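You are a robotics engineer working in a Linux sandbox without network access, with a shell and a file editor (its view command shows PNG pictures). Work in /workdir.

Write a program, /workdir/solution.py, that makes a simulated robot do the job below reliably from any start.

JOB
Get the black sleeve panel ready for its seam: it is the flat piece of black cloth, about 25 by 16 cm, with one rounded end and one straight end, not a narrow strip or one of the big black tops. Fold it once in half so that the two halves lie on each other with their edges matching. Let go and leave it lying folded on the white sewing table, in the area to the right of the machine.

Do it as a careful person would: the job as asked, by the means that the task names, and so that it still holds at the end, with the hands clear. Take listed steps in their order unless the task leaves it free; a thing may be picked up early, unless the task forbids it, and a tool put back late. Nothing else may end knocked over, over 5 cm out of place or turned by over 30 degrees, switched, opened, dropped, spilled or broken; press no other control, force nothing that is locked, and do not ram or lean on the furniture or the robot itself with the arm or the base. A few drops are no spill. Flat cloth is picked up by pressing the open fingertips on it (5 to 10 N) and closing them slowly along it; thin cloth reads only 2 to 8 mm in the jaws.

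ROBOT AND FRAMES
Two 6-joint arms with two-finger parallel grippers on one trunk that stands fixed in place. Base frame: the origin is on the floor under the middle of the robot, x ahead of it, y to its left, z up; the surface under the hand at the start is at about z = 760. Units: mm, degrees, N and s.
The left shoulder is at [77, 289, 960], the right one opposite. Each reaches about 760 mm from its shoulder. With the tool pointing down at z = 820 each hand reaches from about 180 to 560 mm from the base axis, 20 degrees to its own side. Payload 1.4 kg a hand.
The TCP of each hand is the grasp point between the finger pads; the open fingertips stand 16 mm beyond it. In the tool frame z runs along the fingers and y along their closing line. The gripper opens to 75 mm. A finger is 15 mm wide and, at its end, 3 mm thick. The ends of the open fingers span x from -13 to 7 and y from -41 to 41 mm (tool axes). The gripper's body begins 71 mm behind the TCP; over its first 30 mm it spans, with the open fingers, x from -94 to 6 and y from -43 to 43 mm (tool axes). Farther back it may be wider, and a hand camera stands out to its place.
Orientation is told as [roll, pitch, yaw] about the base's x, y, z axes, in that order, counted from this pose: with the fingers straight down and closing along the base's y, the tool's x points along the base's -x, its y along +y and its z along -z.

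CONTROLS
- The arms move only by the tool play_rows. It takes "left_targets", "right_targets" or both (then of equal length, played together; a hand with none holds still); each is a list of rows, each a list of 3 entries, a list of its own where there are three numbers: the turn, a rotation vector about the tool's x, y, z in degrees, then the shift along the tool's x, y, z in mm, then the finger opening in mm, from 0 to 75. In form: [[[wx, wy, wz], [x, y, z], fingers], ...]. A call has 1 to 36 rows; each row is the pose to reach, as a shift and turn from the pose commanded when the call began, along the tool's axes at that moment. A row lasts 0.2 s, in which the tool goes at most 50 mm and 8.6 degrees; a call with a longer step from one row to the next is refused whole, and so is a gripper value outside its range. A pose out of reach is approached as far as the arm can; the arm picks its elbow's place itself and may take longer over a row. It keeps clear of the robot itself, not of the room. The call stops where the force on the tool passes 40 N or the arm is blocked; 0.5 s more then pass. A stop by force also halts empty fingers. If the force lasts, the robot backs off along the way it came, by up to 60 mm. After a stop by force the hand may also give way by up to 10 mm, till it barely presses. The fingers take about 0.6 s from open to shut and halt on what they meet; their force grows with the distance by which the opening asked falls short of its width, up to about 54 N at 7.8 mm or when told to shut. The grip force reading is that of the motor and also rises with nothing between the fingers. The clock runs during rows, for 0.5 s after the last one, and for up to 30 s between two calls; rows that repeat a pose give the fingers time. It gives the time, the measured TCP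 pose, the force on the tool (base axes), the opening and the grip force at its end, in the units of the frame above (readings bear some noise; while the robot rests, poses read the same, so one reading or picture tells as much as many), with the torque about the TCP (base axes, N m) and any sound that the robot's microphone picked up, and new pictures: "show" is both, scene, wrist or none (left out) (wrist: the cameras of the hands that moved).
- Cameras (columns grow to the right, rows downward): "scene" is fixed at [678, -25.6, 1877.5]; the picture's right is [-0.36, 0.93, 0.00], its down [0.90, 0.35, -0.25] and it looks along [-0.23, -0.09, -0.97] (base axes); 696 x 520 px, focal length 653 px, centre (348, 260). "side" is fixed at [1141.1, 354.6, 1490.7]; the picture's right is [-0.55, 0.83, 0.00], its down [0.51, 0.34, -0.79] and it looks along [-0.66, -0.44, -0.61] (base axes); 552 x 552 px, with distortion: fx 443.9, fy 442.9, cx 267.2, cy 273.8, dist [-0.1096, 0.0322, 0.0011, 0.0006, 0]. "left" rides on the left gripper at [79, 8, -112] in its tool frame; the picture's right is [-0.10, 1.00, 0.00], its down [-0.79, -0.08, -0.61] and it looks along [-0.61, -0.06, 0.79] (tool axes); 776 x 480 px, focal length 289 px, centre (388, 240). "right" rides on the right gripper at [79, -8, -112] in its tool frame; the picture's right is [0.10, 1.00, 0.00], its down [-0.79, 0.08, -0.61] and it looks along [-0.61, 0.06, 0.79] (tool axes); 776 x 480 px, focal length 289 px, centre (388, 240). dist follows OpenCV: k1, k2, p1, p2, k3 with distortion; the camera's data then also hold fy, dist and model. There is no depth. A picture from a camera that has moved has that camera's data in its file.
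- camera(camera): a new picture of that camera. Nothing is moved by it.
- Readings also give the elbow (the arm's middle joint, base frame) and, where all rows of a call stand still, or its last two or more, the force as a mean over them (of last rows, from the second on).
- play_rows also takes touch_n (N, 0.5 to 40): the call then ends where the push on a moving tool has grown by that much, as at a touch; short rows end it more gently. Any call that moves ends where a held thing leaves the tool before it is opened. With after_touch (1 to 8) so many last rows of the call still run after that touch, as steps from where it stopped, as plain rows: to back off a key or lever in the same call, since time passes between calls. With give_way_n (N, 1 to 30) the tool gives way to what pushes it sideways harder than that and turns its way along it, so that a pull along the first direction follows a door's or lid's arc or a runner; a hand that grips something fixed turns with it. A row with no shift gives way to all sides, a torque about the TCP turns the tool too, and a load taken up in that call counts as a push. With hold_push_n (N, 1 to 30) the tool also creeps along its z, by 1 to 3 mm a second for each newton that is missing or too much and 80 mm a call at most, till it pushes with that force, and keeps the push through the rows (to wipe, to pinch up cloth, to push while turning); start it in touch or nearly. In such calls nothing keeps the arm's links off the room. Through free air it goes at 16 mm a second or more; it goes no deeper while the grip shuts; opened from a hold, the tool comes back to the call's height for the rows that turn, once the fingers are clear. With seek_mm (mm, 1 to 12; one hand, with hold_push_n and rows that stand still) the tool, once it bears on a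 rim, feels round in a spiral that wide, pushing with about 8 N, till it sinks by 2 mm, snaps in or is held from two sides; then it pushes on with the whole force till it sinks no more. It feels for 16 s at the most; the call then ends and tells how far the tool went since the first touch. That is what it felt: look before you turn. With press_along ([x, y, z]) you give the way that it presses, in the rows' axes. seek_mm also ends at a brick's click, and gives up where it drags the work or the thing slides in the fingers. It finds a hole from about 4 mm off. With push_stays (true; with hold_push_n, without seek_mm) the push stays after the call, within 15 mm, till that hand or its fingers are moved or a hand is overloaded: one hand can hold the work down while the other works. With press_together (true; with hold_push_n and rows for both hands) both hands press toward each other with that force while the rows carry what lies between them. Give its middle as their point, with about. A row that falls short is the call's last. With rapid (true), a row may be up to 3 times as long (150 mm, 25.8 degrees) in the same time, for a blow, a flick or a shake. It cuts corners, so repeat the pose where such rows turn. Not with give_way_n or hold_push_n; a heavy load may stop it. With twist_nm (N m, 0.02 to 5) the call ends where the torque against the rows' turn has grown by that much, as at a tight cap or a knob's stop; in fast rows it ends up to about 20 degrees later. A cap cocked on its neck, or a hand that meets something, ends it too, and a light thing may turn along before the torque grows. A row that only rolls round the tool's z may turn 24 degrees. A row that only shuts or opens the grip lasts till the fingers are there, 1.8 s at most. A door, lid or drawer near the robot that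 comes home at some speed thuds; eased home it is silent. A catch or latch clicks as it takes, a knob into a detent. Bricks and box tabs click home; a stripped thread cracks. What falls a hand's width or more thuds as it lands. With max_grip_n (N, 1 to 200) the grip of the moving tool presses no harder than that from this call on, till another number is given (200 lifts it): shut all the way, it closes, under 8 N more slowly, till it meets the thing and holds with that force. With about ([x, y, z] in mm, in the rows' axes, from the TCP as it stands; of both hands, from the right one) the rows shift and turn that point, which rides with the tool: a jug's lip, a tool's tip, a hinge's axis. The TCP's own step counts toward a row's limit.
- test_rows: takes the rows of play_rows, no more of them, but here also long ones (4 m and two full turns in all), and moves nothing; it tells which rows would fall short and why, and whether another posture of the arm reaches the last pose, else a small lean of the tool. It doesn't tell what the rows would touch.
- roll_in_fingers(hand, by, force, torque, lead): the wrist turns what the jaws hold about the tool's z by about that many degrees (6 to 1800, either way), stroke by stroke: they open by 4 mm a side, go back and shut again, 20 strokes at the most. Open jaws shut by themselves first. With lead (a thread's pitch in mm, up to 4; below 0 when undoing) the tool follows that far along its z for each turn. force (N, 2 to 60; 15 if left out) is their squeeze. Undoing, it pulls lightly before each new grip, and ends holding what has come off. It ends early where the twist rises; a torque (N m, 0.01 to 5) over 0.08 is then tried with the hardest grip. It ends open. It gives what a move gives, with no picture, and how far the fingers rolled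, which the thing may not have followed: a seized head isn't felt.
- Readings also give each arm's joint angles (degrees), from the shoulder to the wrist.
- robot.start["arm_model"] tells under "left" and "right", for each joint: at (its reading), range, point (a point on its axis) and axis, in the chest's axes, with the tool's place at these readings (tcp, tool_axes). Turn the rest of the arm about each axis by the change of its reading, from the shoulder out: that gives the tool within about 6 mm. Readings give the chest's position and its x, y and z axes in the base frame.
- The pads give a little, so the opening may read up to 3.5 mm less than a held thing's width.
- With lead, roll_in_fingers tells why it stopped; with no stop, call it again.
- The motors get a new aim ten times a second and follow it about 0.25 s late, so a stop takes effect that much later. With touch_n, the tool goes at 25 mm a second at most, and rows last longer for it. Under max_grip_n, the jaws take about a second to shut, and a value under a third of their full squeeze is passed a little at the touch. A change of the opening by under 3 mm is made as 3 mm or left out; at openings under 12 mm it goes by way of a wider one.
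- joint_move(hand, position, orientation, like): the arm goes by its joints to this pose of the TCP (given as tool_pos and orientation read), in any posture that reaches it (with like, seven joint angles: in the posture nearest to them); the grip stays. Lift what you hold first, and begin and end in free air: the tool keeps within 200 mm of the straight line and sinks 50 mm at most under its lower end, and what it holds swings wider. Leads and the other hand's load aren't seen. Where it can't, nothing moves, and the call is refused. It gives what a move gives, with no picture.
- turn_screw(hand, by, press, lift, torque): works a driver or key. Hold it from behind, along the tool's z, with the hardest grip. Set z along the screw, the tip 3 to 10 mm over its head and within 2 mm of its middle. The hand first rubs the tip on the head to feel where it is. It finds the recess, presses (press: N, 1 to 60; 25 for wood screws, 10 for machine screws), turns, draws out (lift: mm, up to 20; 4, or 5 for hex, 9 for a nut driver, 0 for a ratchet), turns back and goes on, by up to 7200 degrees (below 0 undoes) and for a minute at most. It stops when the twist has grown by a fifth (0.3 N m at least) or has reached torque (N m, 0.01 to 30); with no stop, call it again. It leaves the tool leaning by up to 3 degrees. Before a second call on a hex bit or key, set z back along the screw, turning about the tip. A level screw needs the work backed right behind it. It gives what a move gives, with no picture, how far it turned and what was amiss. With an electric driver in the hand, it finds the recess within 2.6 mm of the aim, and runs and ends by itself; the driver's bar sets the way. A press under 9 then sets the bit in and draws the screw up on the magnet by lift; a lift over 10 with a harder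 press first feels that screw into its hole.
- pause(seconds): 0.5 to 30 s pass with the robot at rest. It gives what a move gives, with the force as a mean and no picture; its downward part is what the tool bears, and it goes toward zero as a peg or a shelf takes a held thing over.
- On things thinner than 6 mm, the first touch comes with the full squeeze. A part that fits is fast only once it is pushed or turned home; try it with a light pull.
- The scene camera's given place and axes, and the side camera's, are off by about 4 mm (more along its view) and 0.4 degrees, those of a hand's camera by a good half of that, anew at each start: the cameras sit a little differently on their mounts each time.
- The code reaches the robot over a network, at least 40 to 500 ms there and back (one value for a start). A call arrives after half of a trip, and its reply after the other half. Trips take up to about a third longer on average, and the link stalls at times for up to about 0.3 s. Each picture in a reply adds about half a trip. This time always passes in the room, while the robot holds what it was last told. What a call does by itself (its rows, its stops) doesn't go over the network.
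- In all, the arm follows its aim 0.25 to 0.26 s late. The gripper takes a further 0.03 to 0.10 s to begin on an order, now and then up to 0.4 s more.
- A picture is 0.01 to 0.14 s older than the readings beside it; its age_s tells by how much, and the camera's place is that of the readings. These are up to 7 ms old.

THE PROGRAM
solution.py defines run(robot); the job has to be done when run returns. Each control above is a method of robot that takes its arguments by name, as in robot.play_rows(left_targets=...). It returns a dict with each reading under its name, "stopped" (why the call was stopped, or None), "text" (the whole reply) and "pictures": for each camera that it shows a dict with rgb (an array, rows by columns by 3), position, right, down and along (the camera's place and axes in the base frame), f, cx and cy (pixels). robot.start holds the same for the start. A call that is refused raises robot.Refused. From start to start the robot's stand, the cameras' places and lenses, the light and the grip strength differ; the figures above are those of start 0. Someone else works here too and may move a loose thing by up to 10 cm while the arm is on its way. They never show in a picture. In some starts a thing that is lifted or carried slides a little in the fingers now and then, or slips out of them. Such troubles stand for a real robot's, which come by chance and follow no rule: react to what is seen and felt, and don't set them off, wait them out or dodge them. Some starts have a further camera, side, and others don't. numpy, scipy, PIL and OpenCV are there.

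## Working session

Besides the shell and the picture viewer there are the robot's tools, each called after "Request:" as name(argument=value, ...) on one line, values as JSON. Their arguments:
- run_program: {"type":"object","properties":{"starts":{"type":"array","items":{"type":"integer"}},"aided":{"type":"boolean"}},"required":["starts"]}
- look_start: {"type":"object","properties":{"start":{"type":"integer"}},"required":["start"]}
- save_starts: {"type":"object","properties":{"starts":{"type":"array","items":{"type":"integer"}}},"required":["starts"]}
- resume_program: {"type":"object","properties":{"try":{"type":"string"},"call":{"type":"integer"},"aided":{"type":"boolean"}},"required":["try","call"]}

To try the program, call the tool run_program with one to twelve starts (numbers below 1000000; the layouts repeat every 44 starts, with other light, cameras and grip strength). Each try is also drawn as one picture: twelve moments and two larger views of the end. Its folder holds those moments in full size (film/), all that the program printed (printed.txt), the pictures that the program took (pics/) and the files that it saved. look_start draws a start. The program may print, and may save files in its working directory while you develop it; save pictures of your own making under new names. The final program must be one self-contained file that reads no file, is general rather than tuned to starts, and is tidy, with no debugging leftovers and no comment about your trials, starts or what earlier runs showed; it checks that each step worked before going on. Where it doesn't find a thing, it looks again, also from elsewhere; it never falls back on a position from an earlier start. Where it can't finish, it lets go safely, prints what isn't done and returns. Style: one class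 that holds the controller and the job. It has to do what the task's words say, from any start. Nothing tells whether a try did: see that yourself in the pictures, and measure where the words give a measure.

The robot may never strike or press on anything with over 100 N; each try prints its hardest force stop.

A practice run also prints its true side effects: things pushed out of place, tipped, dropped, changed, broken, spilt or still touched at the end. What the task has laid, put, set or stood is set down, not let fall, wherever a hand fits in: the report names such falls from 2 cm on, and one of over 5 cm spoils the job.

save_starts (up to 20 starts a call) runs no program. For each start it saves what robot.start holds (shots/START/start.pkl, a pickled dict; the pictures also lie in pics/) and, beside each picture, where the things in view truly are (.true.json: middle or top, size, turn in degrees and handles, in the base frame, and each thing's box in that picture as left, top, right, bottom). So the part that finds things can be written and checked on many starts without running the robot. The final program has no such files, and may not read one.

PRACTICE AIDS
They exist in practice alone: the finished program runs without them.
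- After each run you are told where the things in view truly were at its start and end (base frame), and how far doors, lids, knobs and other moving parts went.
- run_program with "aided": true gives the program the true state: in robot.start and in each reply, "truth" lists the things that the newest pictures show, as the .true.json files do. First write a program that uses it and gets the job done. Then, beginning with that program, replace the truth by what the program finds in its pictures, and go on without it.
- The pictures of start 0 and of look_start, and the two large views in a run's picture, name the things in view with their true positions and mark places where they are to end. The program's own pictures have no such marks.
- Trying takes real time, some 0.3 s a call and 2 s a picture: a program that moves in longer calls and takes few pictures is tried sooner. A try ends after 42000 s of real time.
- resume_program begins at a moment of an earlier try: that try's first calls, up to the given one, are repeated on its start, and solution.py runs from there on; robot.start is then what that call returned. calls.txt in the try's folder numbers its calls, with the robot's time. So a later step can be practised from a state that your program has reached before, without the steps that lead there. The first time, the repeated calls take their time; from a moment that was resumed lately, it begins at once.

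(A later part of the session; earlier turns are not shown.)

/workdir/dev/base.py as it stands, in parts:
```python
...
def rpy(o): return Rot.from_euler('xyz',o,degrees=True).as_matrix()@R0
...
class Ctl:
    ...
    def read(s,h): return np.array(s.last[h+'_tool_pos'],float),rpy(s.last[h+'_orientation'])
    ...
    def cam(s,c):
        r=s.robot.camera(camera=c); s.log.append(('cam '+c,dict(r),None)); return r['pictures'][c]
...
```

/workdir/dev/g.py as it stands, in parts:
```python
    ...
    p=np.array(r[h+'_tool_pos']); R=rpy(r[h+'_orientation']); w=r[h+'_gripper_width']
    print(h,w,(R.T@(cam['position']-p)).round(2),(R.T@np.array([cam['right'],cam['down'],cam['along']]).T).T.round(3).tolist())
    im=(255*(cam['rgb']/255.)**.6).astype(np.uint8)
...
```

View /workdir/dev/m.png

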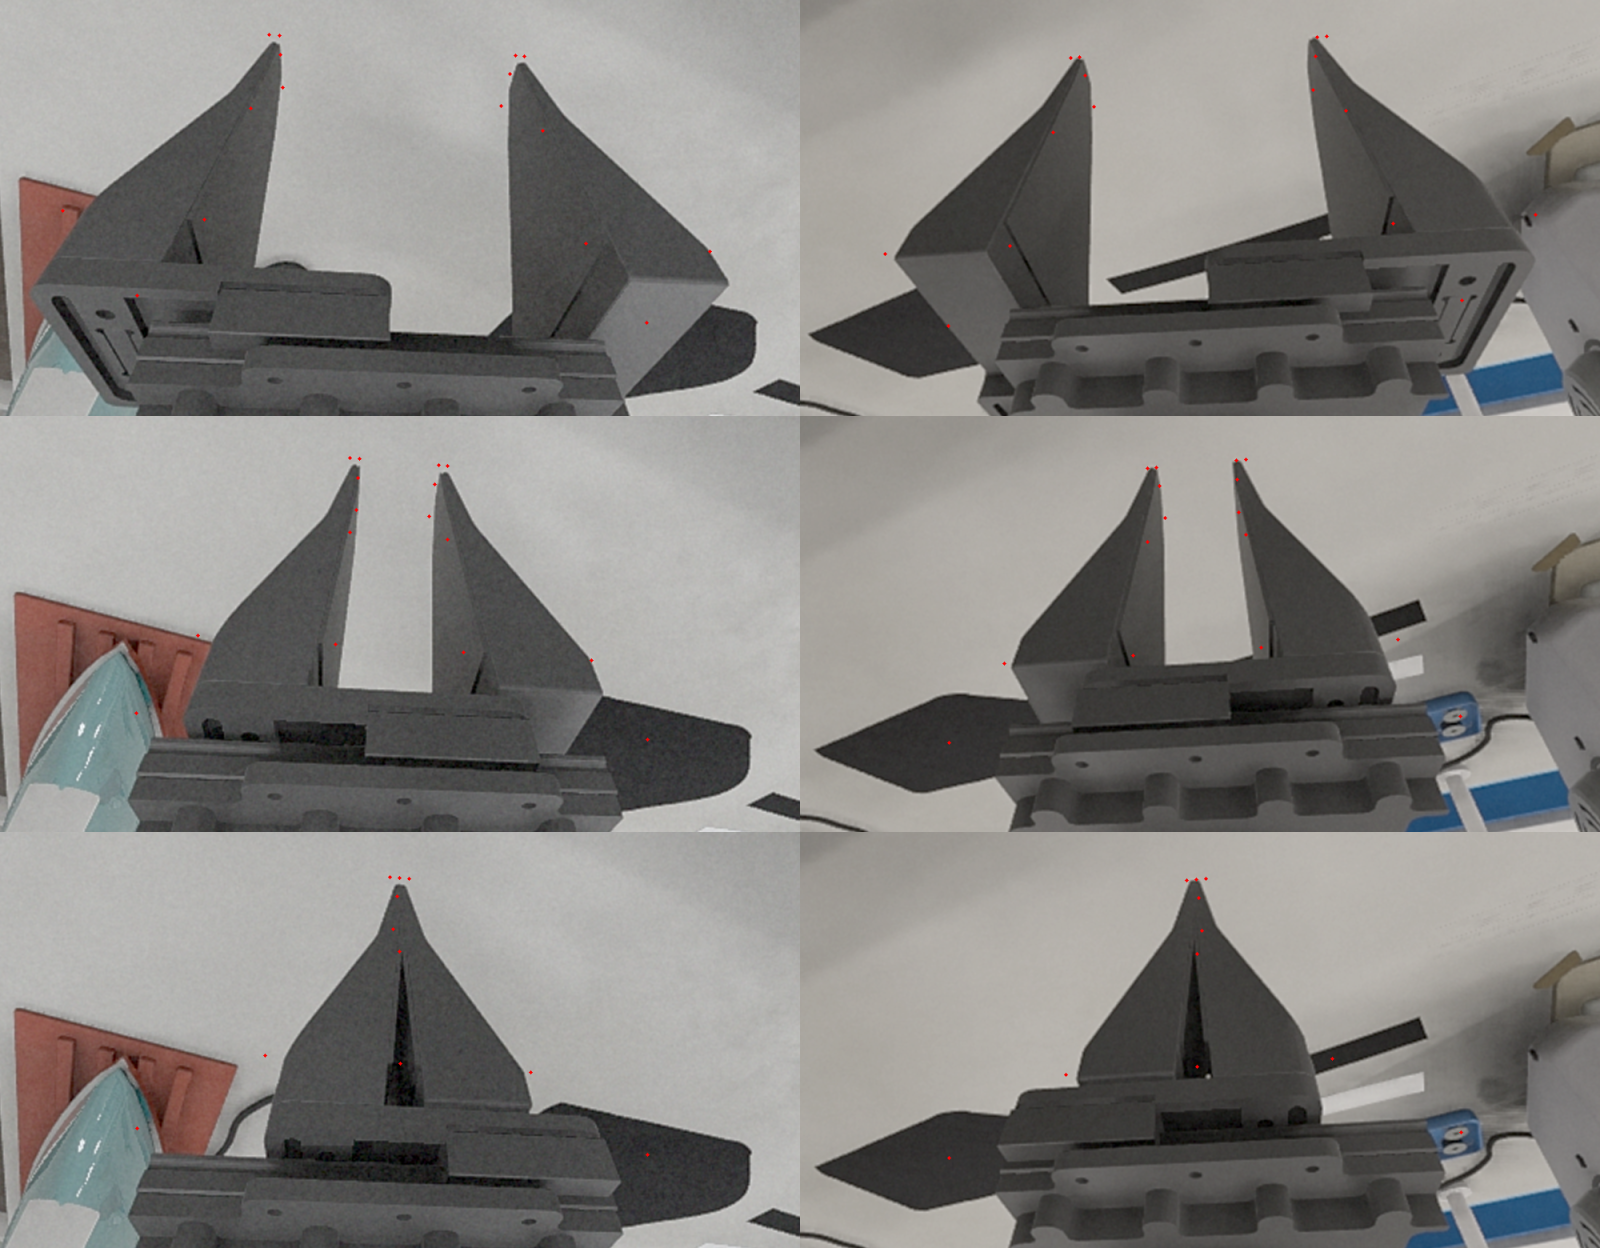

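```bash
cd /workdir/dev; cat > vis.py <<'E'
import numpy as np, cv2
from scipy.spatial.transform import Rotation as Rot
from scipy.spatial import cKDTree
from scipy.optimize import least_squares
from scipy import ndimage
TABLE=760.
def project(cam,P):
    d=np.asarray(P,float)-np.asarray(cam['position'])
    z=np.maximum(d@np.asarray(cam['along']),1e-3); x=d@np.asarray(cam['right'])/z; y=d@np.asarray(cam['down'])/z
    if 'dist' in cam:
        k1,k2,p1,p2,k3=cam['dist']; r2=x*x+y*y; g=1+k1*r2+k2*r2**2+k3*r2**3
        x,y=x*g+2*p1*x*y+p2*(r2+2*x*x), y*g+p1*(r2+2*y*y)+2*p2*x*y
    return np.stack([cam['cx']-.5+cam['f']*x,cam['cy']-.5+cam.get('fy',cam['f'])*y],-1)
def lift(xy,z=TABLE+1):
    xy=np.asarray(xy,float); return np.concatenate([xy,np.full(xy.shape[:-1]+(1,),z)],-1)
def gray(cam): return cam['rgb'].astype(np.float32).mean(2)
def sample(im,uv):
    return ndimage.map_coordinates(im,[uv[...,1],uv[...,0]],order=1,cval=np.nan)
def resample(poly,step=2.):
    q=np.vstack([poly,poly[:1]]); s=np.r_[0,np.cumsum(np.linalg.norm(np.diff(q,axis=0),axis=1))]
    t=np.linspace(0,s[-1],int(s[-1]/step),endpoint=False)
    return np.c_[np.interp(t,s,q[:,0]),np.interp(t,s,q[:,1])]
def area(p): return .5*np.sum(p[:,0]*np.roll(p[:,1],-1)-p[:,1]*np.roll(p[:,0],-1))
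def normals(p):
    t=np.roll(p,-2,0)-np.roll(p,2,0); t/=np.linalg.norm(t,axis=1)[:,None]; return np.c_[t[:,1],-t[:,0]]
def dark_shapes(cam,box=(180,780,-480,380)):
    X,Y=np.meshgrid(np.arange(box[0],box[1]),np.arange(box[2],box[3]),indexing='ij')
    g=gray(cam); top=sample(g,project(cam,lift(np.stack([X,Y],-1))))
    white=np.nanpercentile(top,70); black=np.nanpercentile(top,2)
    m=(np.nan_to_num(top,nan=white)<black+.35*(white-black)).astype(np.uint8)
    m=cv2.morphologyEx(m,cv2.MORPH_OPEN,cv2.getStructuringElement(cv2.MORPH_ELLIPSE,(11,11)))
    out=[]
    for c in cv2.findContours(m,cv2.RETR_EXTERNAL,cv2.CHAIN_APPROX_NONE)[0]:
        p=c[:,0,::-1].astype(float)+[box[0],box[2]]
        if abs(area(p))<6000: continue
        if area(p)<0: p=p[::-1]
        p=resample(ndimage.gaussian_filter1d(p,2,axis=0,mode='wrap'))
        n=normals(p); t=np.arange(-8,8.01,.25)
        prof=sample(g,project(cam,lift(p[:,None]+t[None,:,None]*n[:,None])))
        prof=np.nan_to_num(prof,nan=white)
        lo,hi=prof[:,:6].mean(1),prof[:,-6:].mean(1)
        frac=np.clip((prof-lo[:,None])/np.maximum(hi-lo,1)[:,None]*5-2,0,1)
        off=t[-1]+.125-frac.sum(1)*.25
        off=np.where(hi-lo>.3*(white-black),off,0)
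        out.append(resample(ndimage.gaussian_filter1d(p+np.clip(off,-5,5)[:,None]*n,.8,axis=0,mode='wrap')))
    return out
def sym_axis(p):
    c=cv2.moments(p.astype(np.float32)); o=np.array([c['m10'],c['m01']])/c['m00']
    a=.5*np.arctan2(2*c['mu11'],c['mu20']-c['mu02']); tree=cKDTree(resample(p,.5))
    def res(x):
        v=np.array([-np.sin(x[0]),np.cos(x[0])]); q=p-2*np.outer((p-o)@v-x[1],v); return tree.query(q)[0]
    r=least_squares(res,[a,0],x_scale=[.01,1],diff_step=None,loss='soft_l1')
    u=np.array([np.cos(r.x[0]),np.sin(r.x[0])]); v=np.array([-u[1],u[0]]); o=o+r.x[1]*v
    s=(p-o)@u; w=np.abs((p-o)@v)
    if w[s>s.max()-15].max()>w[s<s.min()+15].max(): u=-u
    return o,u,np.sqrt(np.mean(r.fun**2))
def moved(cam,R,t):
    c=dict(cam); c['position']=R@cam['position']+t
    for k in ('right','down','along'): c[k]=R@cam[k]
    return c
def finger_mask(cam,p,R,w,grow=7):
    m=np.zeros(cam['rgb'].shape[:2],np.uint8)
    for s in (-1,1):
        q=np.array([(7,w/2,16),(7,w/2+3,16),(-13,w/2,16),(-94,w/2,-71),(6,w/2+28,-55),(6,w/2+28,-75),(6,w/2,-75)])*[1,s,1]
        cv2.fillConvexPoly(m,cv2.convexHull(project(cam,p+q@R.T).astype(np.int32)),1)
    q=np.array([(x,y,z) for x in (6,-20) for y in (-50,50) for z in (-58,-120)])
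    cv2.fillConvexPoly(m,cv2.convexHull(project(cam,p+q@R.T).astype(np.int32)),1)
    return cv2.dilate(m,np.ones((2*grow+1,2*grow+1),np.uint8))>0
def edge_points(cam,hide):
    """sub-pixel points on black/white borders, with normals pointing to white"""
    g=cv2.GaussianBlur(gray(cam),(0,0),1.)
    lo=cv2.erode(g,np.ones((9,9),np.uint8)); hi=cv2.dilate(g,np.ones((9,9),np.uint8))
    gx=cv2.Sobel(g,cv2.CV_32F,1,0)/8; gy=cv2.Sobel(g,cv2.CV_32F,0,1)/8; mag=np.hypot(gx,gy)+1e-6
    d=((lo+hi)/2-g)/mag
    ok=(lo<.42*hi)&(hi>.5*np.percentile(g,75))&(np.abs(d)<.55)&(mag>.1*(hi-lo))&~hide
    ok[:5]=ok[-5:]=False; ok[:,:5]=ok[:,-5:]=False
    v,u=np.nonzero(ok); n=np.c_[gx[ok],gy[ok]]/mag[ok][:,None]
    return np.c_[u,v]+n*d[ok][:,None],n
def fit_hand(cam,p,R,w,outline,x0=None,prior=(4.,10.),coarse=True):
    hide=finger_mask(cam,p,R,w); E,N=edge_points(cam,hide)
    P=lift(outline); Pn=lift(outline+normals(outline))
    H,W=hide.shape
    def cam_at(x):
        D=Rot.from_rotvec(x[:3],degrees=True).as_matrix(); return moved(cam,D,p-D@p+x[3:])
    x0=np.zeros(6) if x0 is None else x0; x=x0.copy(); sig=np.repeat(prior,3)
    for gate in ([60,40,25,15,8,4,2.5,2] if coarse else [15,8,4,2.5,2]):
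      for it in range(2):
        c=cam_at(x); uv=project(c,P); t=np.roll(uv,-2,0)-np.roll(uv,2,0); n=np.c_[t[:,1],-t[:,0]]; n/=np.linalg.norm(n,axis=1)[:,None]+1e-9
        n*=np.sign(np.sum(n*(project(c,Pn)-uv),1))[:,None]
        vis=(uv[:,0]>6)&(uv[:,0]<W-7)&(uv[:,1]>6)&(uv[:,1]<H-7)
        vis[vis]=~hide[uv[vis,1].astype(int),uv[vis,0].astype(int)]
        k=gate*1.5
        d,j=cKDTree(np.c_[E,N*k]).query(np.c_[uv,n*k]); ok=vis&(d<gate*1.3)
        if ok.sum()<20: return None
        e,nn=E[j[ok]],N[j[ok]]; s=max(gate/3,.7)
        f=lambda x: np.sum((project(cam_at(x),P[ok])-e)*nn,1)
        r=f(x); J=np.stack([(f(x+dx)-r)/1e-3 for dx in np.eye(6)*1e-3],1)
        wt=1/(1+(r/s)**2)/s**2/6
        A=J.T@(J*wt[:,None]); 
        x=x+np.linalg.solve(A+np.diag(sig**-2.),-J.T@(wt*r)-(x-x0)/sig**2)
    cov=np.linalg.inv(A+np.diag(sig**-2.))
    return dict(x=x,n=int(ok.sum()),vis=int(vis.sum()),rms=float(np.sqrt(np.mean(f(x)**2))),sd=np.sqrt(np.diag(cov)),cam=cam_at(x),A=A)
E
cat > t1.py <<'E'
import pickle,sys,time
exec(open('base.py').read()); exec(open('vis.py').read())
np.set_printoptions(precision=1,suppress=True,linewidth=200)
for run in ('004_start1','004_start3'):
    L=pickle.load(open(f'../runs/{run}/log.pkl','rb'))
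    t0=time.time(); sh=dark_shapes(L[1][1]['pictures']['scene']); print([round(area(s)) for s in sh],time.time()-t0)
    P=[s for s in sh if 25000<area(s)<38000][0]; o,u,e=sym_axis(P); v=np.array([-u[1],u[0]]); print(o,np.degrees(np.arctan2(u[1],u[0])),e,np.ptp((P-o)@u),np.ptp((P-o)@v))
    for h in ('right','left'):
        x=None
        for tag,r,c in L[5:]:
            p=np.array(r[h+'_tool_pos']); R=rpy(r[h+'_orientation'])
            t0=time.time(); f=fit_hand(r['pictures'][h],p,R,r[h+'_gripper_width'],P)
            if f is None: print(h,'none'); continue
            print(h[0],p,np.array(r[h+'_joint angles'])[[0,1,3,4,5,6]],'x',f['x'],'sd',f['sd'],f['n'],f['vis'],round(f['rms'],2))
E
python3 t1.py
```

```text
[6526, 31641, 21165] 0.10425496101379395
[482.5 -27. ] 90.11365856892515 0.5290427117702001 245.80290441953804 155.34763580332236
r [ 482.6 -169.5  900.1] [ 15.4  35.1  75.8  59.8  72.2 -62.8] x [-1.4  2.6 -1.3  3.2 -7.6 -5.3] sd [0.2 0.5 0.2 1.3 0.4 0.8] 223 223 0.16
r [ 530.  -133.8  862.2] [ 16.5  48.7  62.   57.5  68.3 -61.2] x [-1.6  2.8 -1.3  2.8 -8.8 -6. ] sd [0.2 0.2 0.1 0.5 0.3 0.6] 286 286 0.18
r [ 538.6 -132.1  830.8] [ 16.5  53.   61.3  54.2  68.3 -61.2] x [-1.5  2.8 -1.2  2.6 -7.4 -5.4] sd [0.1 0.2 0.1 0.4 0.3 0.5] 275 275 0.21
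r [ 543.8 -130.5  811.6] [ 16.4  54.6  63.   49.9  68.3 -61.2] x [-1.5  2.8 -1.2  2.4 -7.3 -5. ] sd [0.1 0.2 0.1 0.3 0.3 0.5] 268 268 0.22
r [ 540.4 -132.3  824.3] [ 16.4  54.3  60.4  54.2  68.3 -61.2] x [-1.5  2.9 -1.1  2.3 -6.8 -6.2] sd [0.1 0.2 0.1 0.4 0.3 0.5] 272 272 0.2
r [ 479.7 -130.8  844.6] [ 21.2  25.3 110.   14.2  75.2 -59.2] x [-1.2  2.8 -1.3  5.2 -8.5 -9.1] sd [0.1 0.3 0.2 0.5 0.3 0.4] 223 223 0.23
r [ 419.3 -128.8  817.2] [ 29.8  18.  145.2 -32.1  87.5 -58.2] x [ -1.3   2.8  -1.    8.8  -9.8 -10.6] sd [0.1 0.3 0.3 0.4 1.  0.9] 184 184 0.18
r [ 420.9 -127.5  808.6] [ 29.9  20.9 145.8 -36.5  87.6 -58.2] x [ -1.3   2.8  -1.    8.9 -10.1 -10. ] sd [0.1 0.2 0.4 0.5 1.1 0.9] 177 177 0.19
r [ 417.  -129.8  832.8] [ 21.9  26.5 106.3  32.8  69.3 -55.7] x [-1.8  2.6 -0.9  4.3 -7.8 -5.4] sd [0.2 0.2 0.2 0.4 0.4 0.7] 218 218 0.21
r [ 419.6 -129.8  811.2] [ 21.7  29.4 107.5  28.6  69.2 -55.8] x [-1.8  2.6 -0.9  4.3 -7.2 -4.8] sd [0.1 0.2 0.2 0.3 0.5 0.7] 194 194 0.22
r [ 478.2 -127.2  862.8] [ 19.9  32.9  89.5  37.7  73.7 -38. ] x [-1.4  2.7 -1.   3.5 -6.6 -6.5] sd [0.2 0.3 0.1 0.5 0.2 0.5] 273 273 0.21
l [479.  111.7 901.6] [ 22.6  38.4  70.2  59.9  73.5 -55.2] x [-0.4 -4.   0.9  0.4 -5.5  8.3] sd [0.2 0.4 0.2 0.9 0.5 0.9] 257 257 0.17
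l [539.8  47.1 869.2] [ 25.4  59.4  41.1  63.1  70.5 -51.9] x [-0.6 -4.2  0.9 -0.6 -4.9  9.7] sd [0.2 0.3 0.2 0.6 0.4 0.5] 252 252 0.19
l [547.9  47.7 834.6] [ 24.8  65.9  36.1  63.2  70.  -52.2] x [-0.4 -4.   0.7 -5.1 -5.8  7.8] sd [0.2 0.2 0.1 0.4 0.3 0.4] 261 261 0.24
l [552.6  44.7 812. ] [ 24.9  66.8  39.5  57.9  70.  -52.1] x [-0.4 -4.   0.8 -3.9 -5.4  8.8] sd [0.1 0.2 0.2 0.2 0.2 0.4] 247 247 0.28
l [552.5  45.5 827.6] [ 24.8  68.7  32.1  64.3  70.  -52.2] x [-0.7 -4.6  0.8 -2.6 -6.6 11.3] sd [0.1 0.2 0.2 0.3 0.3 0.4] 241 241 0.24
l [479.   46.5 844.3] [ 32.1  31.7 100.7  14.4  81.1 -49.9] x [  2.    1.3   1.1 -34.6  14.  -20.2] sd [0.1 0.2 0.3 0.3 0.3 0.4] 213 213 0.23
l [409.4  43.  819.2] [ 43.5  24.  134.8 -27.8  97.3 -49.1] x [-2.2 -3.1  0.9 -7.7 -6.  17. ] sd [0.1 0.3 0.3 0.4 0.9 0.9] 226 226 0.19
l [409.9  42.5 809. ] [ 43.6  26.3 135.3 -31.2  97.5 -49.1] x [-2.2 -3.2  1.  -7.6 -5.5 16.9] sd [0.1 0.2 0.3 0.4 0.9 0.8] 215 215 0.18
l [407.3  44.6 832.5] [ 33.5  31.9  98.2  31.8  72.2 -43.9] x [-0.9 -3.8  0.7 -0.4 -8.4 10.1] sd [0.2 0.2 0.2 0.3 0.4 0.6] 273 273 0.23
l [411.2  42.4 810.4] [ 33.4  35.   99.   27.8  72.3 -43.9] x [-0.9 -3.8  0.6 -0.4 -8.4 10.4] sd [0.1 0.2 0.2 0.2 0.3 0.5] 285 285 0.25
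l [478.3  44.3 861.7] [ 29.5  40.2  77.9  39.7  77.2 -28.5] x [-0.8 -3.6  0.6 -2.9 -8.5  9.8] sd [0.2 0.3 0.1 0.5 0.5 0.5] 260 260 0.23
[7481, 32130, 11333, 6713] 0.07129240036010742
[430.9 -75.4] 90.11976265420385 0.5352727424276161 247.5711078823409 156.91260281452944
r [ 428.4 -222.3  901. ] [  9.8  21.2  96.4  54.9  71.6 -68.5] x [-0.9 -0.8  0.8  1.7 -7.8  1.4] sd [0.2 0.5 0.2 1.5 0.5 0.8] 227 227 0.13
r [ 477.3 -182.3  863.1] [ 12.2  33.9  86.8  49.4  67.6 -66. ] x [-1.  -1.   0.7  1.4 -7.4  0.6] sd [0.2 0.2 0.1 0.6 0.3 0.5] 289 289 0.17
r [ 488.5 -181.2  832.6] [ 12.   38.7  86.2  45.4  67.3 -66. ] x [-1.  -1.   0.9  0.8 -5.5  0.5] sd [0.1 0.2 0.1 0.4 0.3 0.5] 278 278 0.2
r [ 493.8 -179.7  812. ] [ 12.   40.9  87.5  40.9  67.3 -66. ] x [-1.  -1.   0.9  0.9 -5.1  0.5] sd [0.1 0.2 0.1 0.3 0.3 0.5] 272 272 0.22
r [ 486.7 -181.2  821.2] [ 12.   40.3  86.1  45.   67.3 -66. ] x [-1.  -0.9  0.9  0.6 -5.4 -0.3] sd [0.1 0.2 0.1 0.4 0.3 0.5] 276 276 0.2
r [ 431.2 -180.1  848.6] [ 16.3  13.3 125.7  11.5  72.9 -63.8] x [-1.  -0.9  0.4  1.2 -7.3  1.1] sd [0.2 0.3 0.1 0.6 0.3 0.4] 249 249 0.19
r [ 370.7 -178.2  823.3] [ 24.7   6.2 161.1 -37.   83.4 -61.7] x [-0.9 -0.9  0.1  1.3 -7.5  2.6] sd [0.1 0.3 0.3 0.4 0.9 0.9] 219 219 0.17
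r [ 368.7 -180.1  806.8] [ 24.6  11.7 162.2 -43.2  83.4 -61.8] x [-1.  -1.   0.2  1.2 -6.5  2.7] sd [0.1 0.2 0.3 0.5 1.  0.9] 196 196 0.16
r [ 366.5 -180.9  831.3] [ 16.6  15.3 122.6  30.1  68.1 -61.1] x [-1.  -1.2  0.9  1.5 -5.9  1. ] sd [0.1 0.2 0.2 0.4 0.4 0.7] 230 230 0.18
r [ 369.8 -180.   809.2] [ 16.6  18.8 124.1  24.8  68.1 -61.1] x [-1.  -1.2  0.9  1.5 -5.9  1.2] sd [0.1 0.2 0.2 0.3 0.5 0.6] 204 205 0.17
r [ 429.5 -179.   861.4] [ 14.8  20.9 107.7  33.2  72.1 -43. ] x [-1.1 -1.1  0.9 -0.4 -4.9  0.9] sd [0.2 0.3 0.1 0.5 0.2 0.5] 286 286 0.2
l [428.4  63.7 901.9] [ 31.2  32.   80.6  53.7  75.3 -46.6] x [-0.6 -0.4  0.1  0.1 -4.8 -2.1] sd [0.2 0.4 0.3 0.8 0.4 0.9] 235 235 0.18
l [490.   -1.4 864.7] [ 32.8  51.8  56.2  53.7  72.4 -44.3] x [-0.5 -0.5  0.   0.2 -3.6 -2.5] sd [0.2 0.3 0.1 0.5 0.4 0.5] 270 270 0.2
l [499.1  -4.8 833.5] [ 32.5  57.1  53.4  52.2  72.1 -44.6] x [-0.5 -0.5 -0.2 -1.4 -5.9 -2.6] sd [0.2 0.2 0.1 0.3 0.3 0.4] 261 261 0.24
l [503.1  -6.8 813.1] [ 32.4  58.5  55.7  47.7  72.2 -44.6] x [-0.5 -0.4 -0.2 -1.2 -6.2 -2.5] sd [0.1 0.2 0.2 0.2 0.2 0.4] 254 254 0.34
l [497.7  -3.3 819.6] [ 32.4  58.5  53.9  51.4  72.1 -44.6] x [-0.5 -0.4 -0.3 -1.4 -6.  -3.3] sd [0.1 0.2 0.1 0.2 0.2 0.4] 280 280 0.31
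l [430.6  -4.8 846.1] [ 41.6  30.3 102.3  14.1  86.2 -41.9] x [-0.4 -0.  -0.4  0.2 -4.3 -3.6] sd [0.2 0.2 0.1 0.4 0.3 0.3] 248 248 0.26
l [360.4  -5.7 819.2] [ 55.7  24.7 132.7 -24.5 106.8 -40.9] x [-0.  -0.  -0.5  1.9 -4.4 -2.7] sd [0.1 0.2 0.4 0.3 0.7 0.6] 202 202 0.2
l [360.4  -6.3 808.5] [ 55.8  27.  133.4 -27.9 106.9 -40.8] x [-0.  -0.1 -0.5  1.9 -4.1 -2.6] sd [0.1 0.2 0.4 0.4 0.7 0.5] 197 197 0.2
l [356.8  -3.4 832.2] [ 43.4  29.7 102.2  27.5  75.8 -34.3] x [-0.4 -0.2 -0.4 -1.3 -6.  -2. ] sd [0.1 0.2 0.2 0.3 0.3 0.5] 290 290 0.25
l [359.9  -6.9 810.4] [ 43.4  32.6 103.2  23.2  75.7 -34.2] x [-0.3 -0.2 -0.4 -0.9 -5.6 -2.1] sd [0.1 0.2 0.2 0.2 0.2 0.4] 295 295 0.27
l [427.6  -7.  862.3] [ 38.5  36.5  84.2  35.3  80.8 -20.3] x [-0.5 -0.1 -0.5 -0.4 -6.8 -2.4] sd [0.2 0.2 0.1 0.5 0.4 0.4] 255 255 0.22
```

```bash
cd /workdir/dev; cat > kin.py <<'E'
J6=[0,1,3,4,5,6]
class Kin:
    def __init__(s,start,h):
        m=start['arm_model'][h]; C=np.array(start['chest axes']).T; c=np.array(start['chest position'])
        s.q0=np.array(m['at'])[J6]; s.pt=np.array(m['point'])[J6]@C.T+c; s.ax=np.array(m['axis'])[J6]@C.T
        s.ax/=np.linalg.norm(s.ax,axis=1)[:,None]
        s.p=C@m['tcp']+c; s.R=Rot.from_matrix(C@np.array(m['tool_axes']).T).as_matrix(); s.range=np.array(m['range'])[J6]
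    def fk(s,q):
        R=np.eye(3); t=np.zeros(3); A=[];P=[]
        for a,p,d in zip(s.ax,s.pt,q-s.q0):
            A.append(R@a); P.append(R@p+t)
            D=Rot.from_rotvec(a*d,degrees=True).as_matrix(); t=t+R@(p-D@p); R=R@D
        p=R@s.p+t; A=np.array(A)
        return p,R@s.R,np.vstack([A.T,np.radians(np.cross(A,p-np.array(P))).T])
    def ik(s,p,R,q):
        q=np.array(q,float)
        for i in range(30):
            p1,R1,J=s.fk(q); e=np.r_[Rot.from_matrix(R@R1.T).as_rotvec(degrees=True),p-p1]
            if np.abs(e).max()<1e-3: break
            q+=np.clip(np.linalg.solve(J.T@J+1e-3*np.eye(6),J.T@e),-10,10)
        return q
E
cat > t2.py <<'E'
import pickle,sys,time
exec(open('base.py').read()); exec(open('vis.py').read()); exec(open('kin.py').read())
np.set_printoptions(precision=2,suppress=True,linewidth=200)
for run in ('004_start1','004_start3'):
    L=pickle.load(open(f'../runs/{run}/log.pkl','rb'))
    P=[s for s in dark_shapes(L[1][1]['pictures']['scene']) if 25000<area(s)<38000][0]
    for h in ('right','left'):
        K=Kin(L[0][1],h); x=None; rows=[]; qp=None
        for tag,r,c in L[5:]:
            p=np.array(r[h+'_tool_pos']); R=rpy(r[h+'_orientation']); q=np.array(r[h+'_joint angles'])[J6]
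            p1,R1,J=K.fk(q); qc=K.ik(*c[h],q); qr=K.ik(p,R,q)
            if h=='right' and qp is not None: print('fkerr',(p1-p).round(1),'lag',qc-qr,'dq',(qc-qp).round(0))
            qp=qc
            f=fit_hand(r['pictures'][h],p,R,r[h+'_gripper_width'],P,x0=x,coarse=x is None); x=f['x']
            rows.append((J,R,x,f['A']))
        def H(J,R): return np.hstack([J,np.vstack([np.zeros((3,3)),np.eye(3)]),np.vstack([np.zeros((3,3)),R])])
        sig=np.r_[[2]*6,6,6,2,1.5,1.5,1.5]
        for use in ([0,2],[0,2,6],range(len(rows))):
            A=np.diag(sig**-2.); b=np.zeros(12)
            for i in use:
                J,R,x,I=rows[i]; W=np.linalg.inv(np.linalg.inv(I)+np.diag(np.r_[[.1]*3,[.5]*3]**2)); A+=H(J,R).T@W@H(J,R); b+=H(J,R).T@W@x
            th=np.linalg.solve(A,b); res=np.array([x-H(J,R)@th for J,R,x,I in rows])
            print(h,len(use),'th',th,'maxres',np.abs(res).max(0))
E
python3 t2.py
```

```text
fkerr [-0.1 -0.4 -0.4] lag [ 0.25  0.55 -0.43 -0.08 -0.47  0.3 ] dq [  1.  14. -15.  -3.  -4.   2.]
fkerr [-0.3  0.5 -0.1] lag [-0.06  0.88 -1.37  0.24 -0.56 -0.06] dq [-0.  5. -2. -3. -0. -0.]
fkerr [ 0.1 -0.4 -0.6] lag [-0.07  1.04 -0.47  0.32 -0.57 -0.13] dq [-0.  2.  3. -4. -0. -0.]
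fkerr [-0.3  0.3 -0.4] lag [-0.   -0.35 -0.53  0.31 -0.62 -0.06] dq [-0. -2. -3.  4. -0. -0.]
fkerr [-0.  -0.1  0.2] lag [ 0.23 -0.95  0.44 -0.4   0.44  0.31] dq [  5. -30.  51. -41.   8.   2.]
fkerr [-0.1 -0.2  0.4] lag [-0.11 -0.75  0.94 -0.93 -0.13 -0.13] dq [  8.  -7.  36. -47.  12.   1.]
fkerr [-0.3 -0.3 -0.2] lag [-0.12  0.37  0.8  -0.91 -0.05 -0.14] dq [-0.  4.  0. -4. -0.  0.]
fkerr [-0.1 -0.1  0.1] lag [-0.25  0.93 -0.77  0.49 -0.41 -0.1 ] dq [ -8.   6. -41.  71. -19.   3.]
fkerr [ 0.5 -0.   0.1] lag [-0.07  0.95  0.07 -0.34 -0.31 -0.04] dq [ 0.  3.  2. -5.  0. -0.]
fkerr [-0.3  0.4 -0.3] lag [-0.29  0.64 -0.45  0.15  0.4   0.37] dq [ -2.   3. -19.  10.   5.  18.]
right 2 th [ 0.03  0.47  0.17  1.9   0.92  1.25 11.53 -2.69  0.35 -0.17 -0.73 -0.04] maxres [0.31 0.35 0.49 3.82 1.42 1.71]
right 3 th [-0.08  0.33 -0.17  2.62  0.86  1.06 14.07 -1.71 -0.62  0.76  0.54  1.34] maxres [0.11 0.21 0.44 0.91 1.92 1.47]
right 11 th [ 0.03  0.51 -0.32  2.57  0.9   1.04 14.52 -1.55  0.73  1.91  1.46  1.32] maxres [0.14 0.24 0.34 0.53 2.16 1.46]Traceback (most recent call last):
  File "/workdir/dev/t2.py", line 14, in <module>
    f=fit_hand(r['pictures'][h],p,R,r[h+'_gripper_width'],P,x0=x,coarse=x is None); x=f['x']
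                                                                                      ~^^^^^
TypeError: 'NoneType' object is not subscriptable
```

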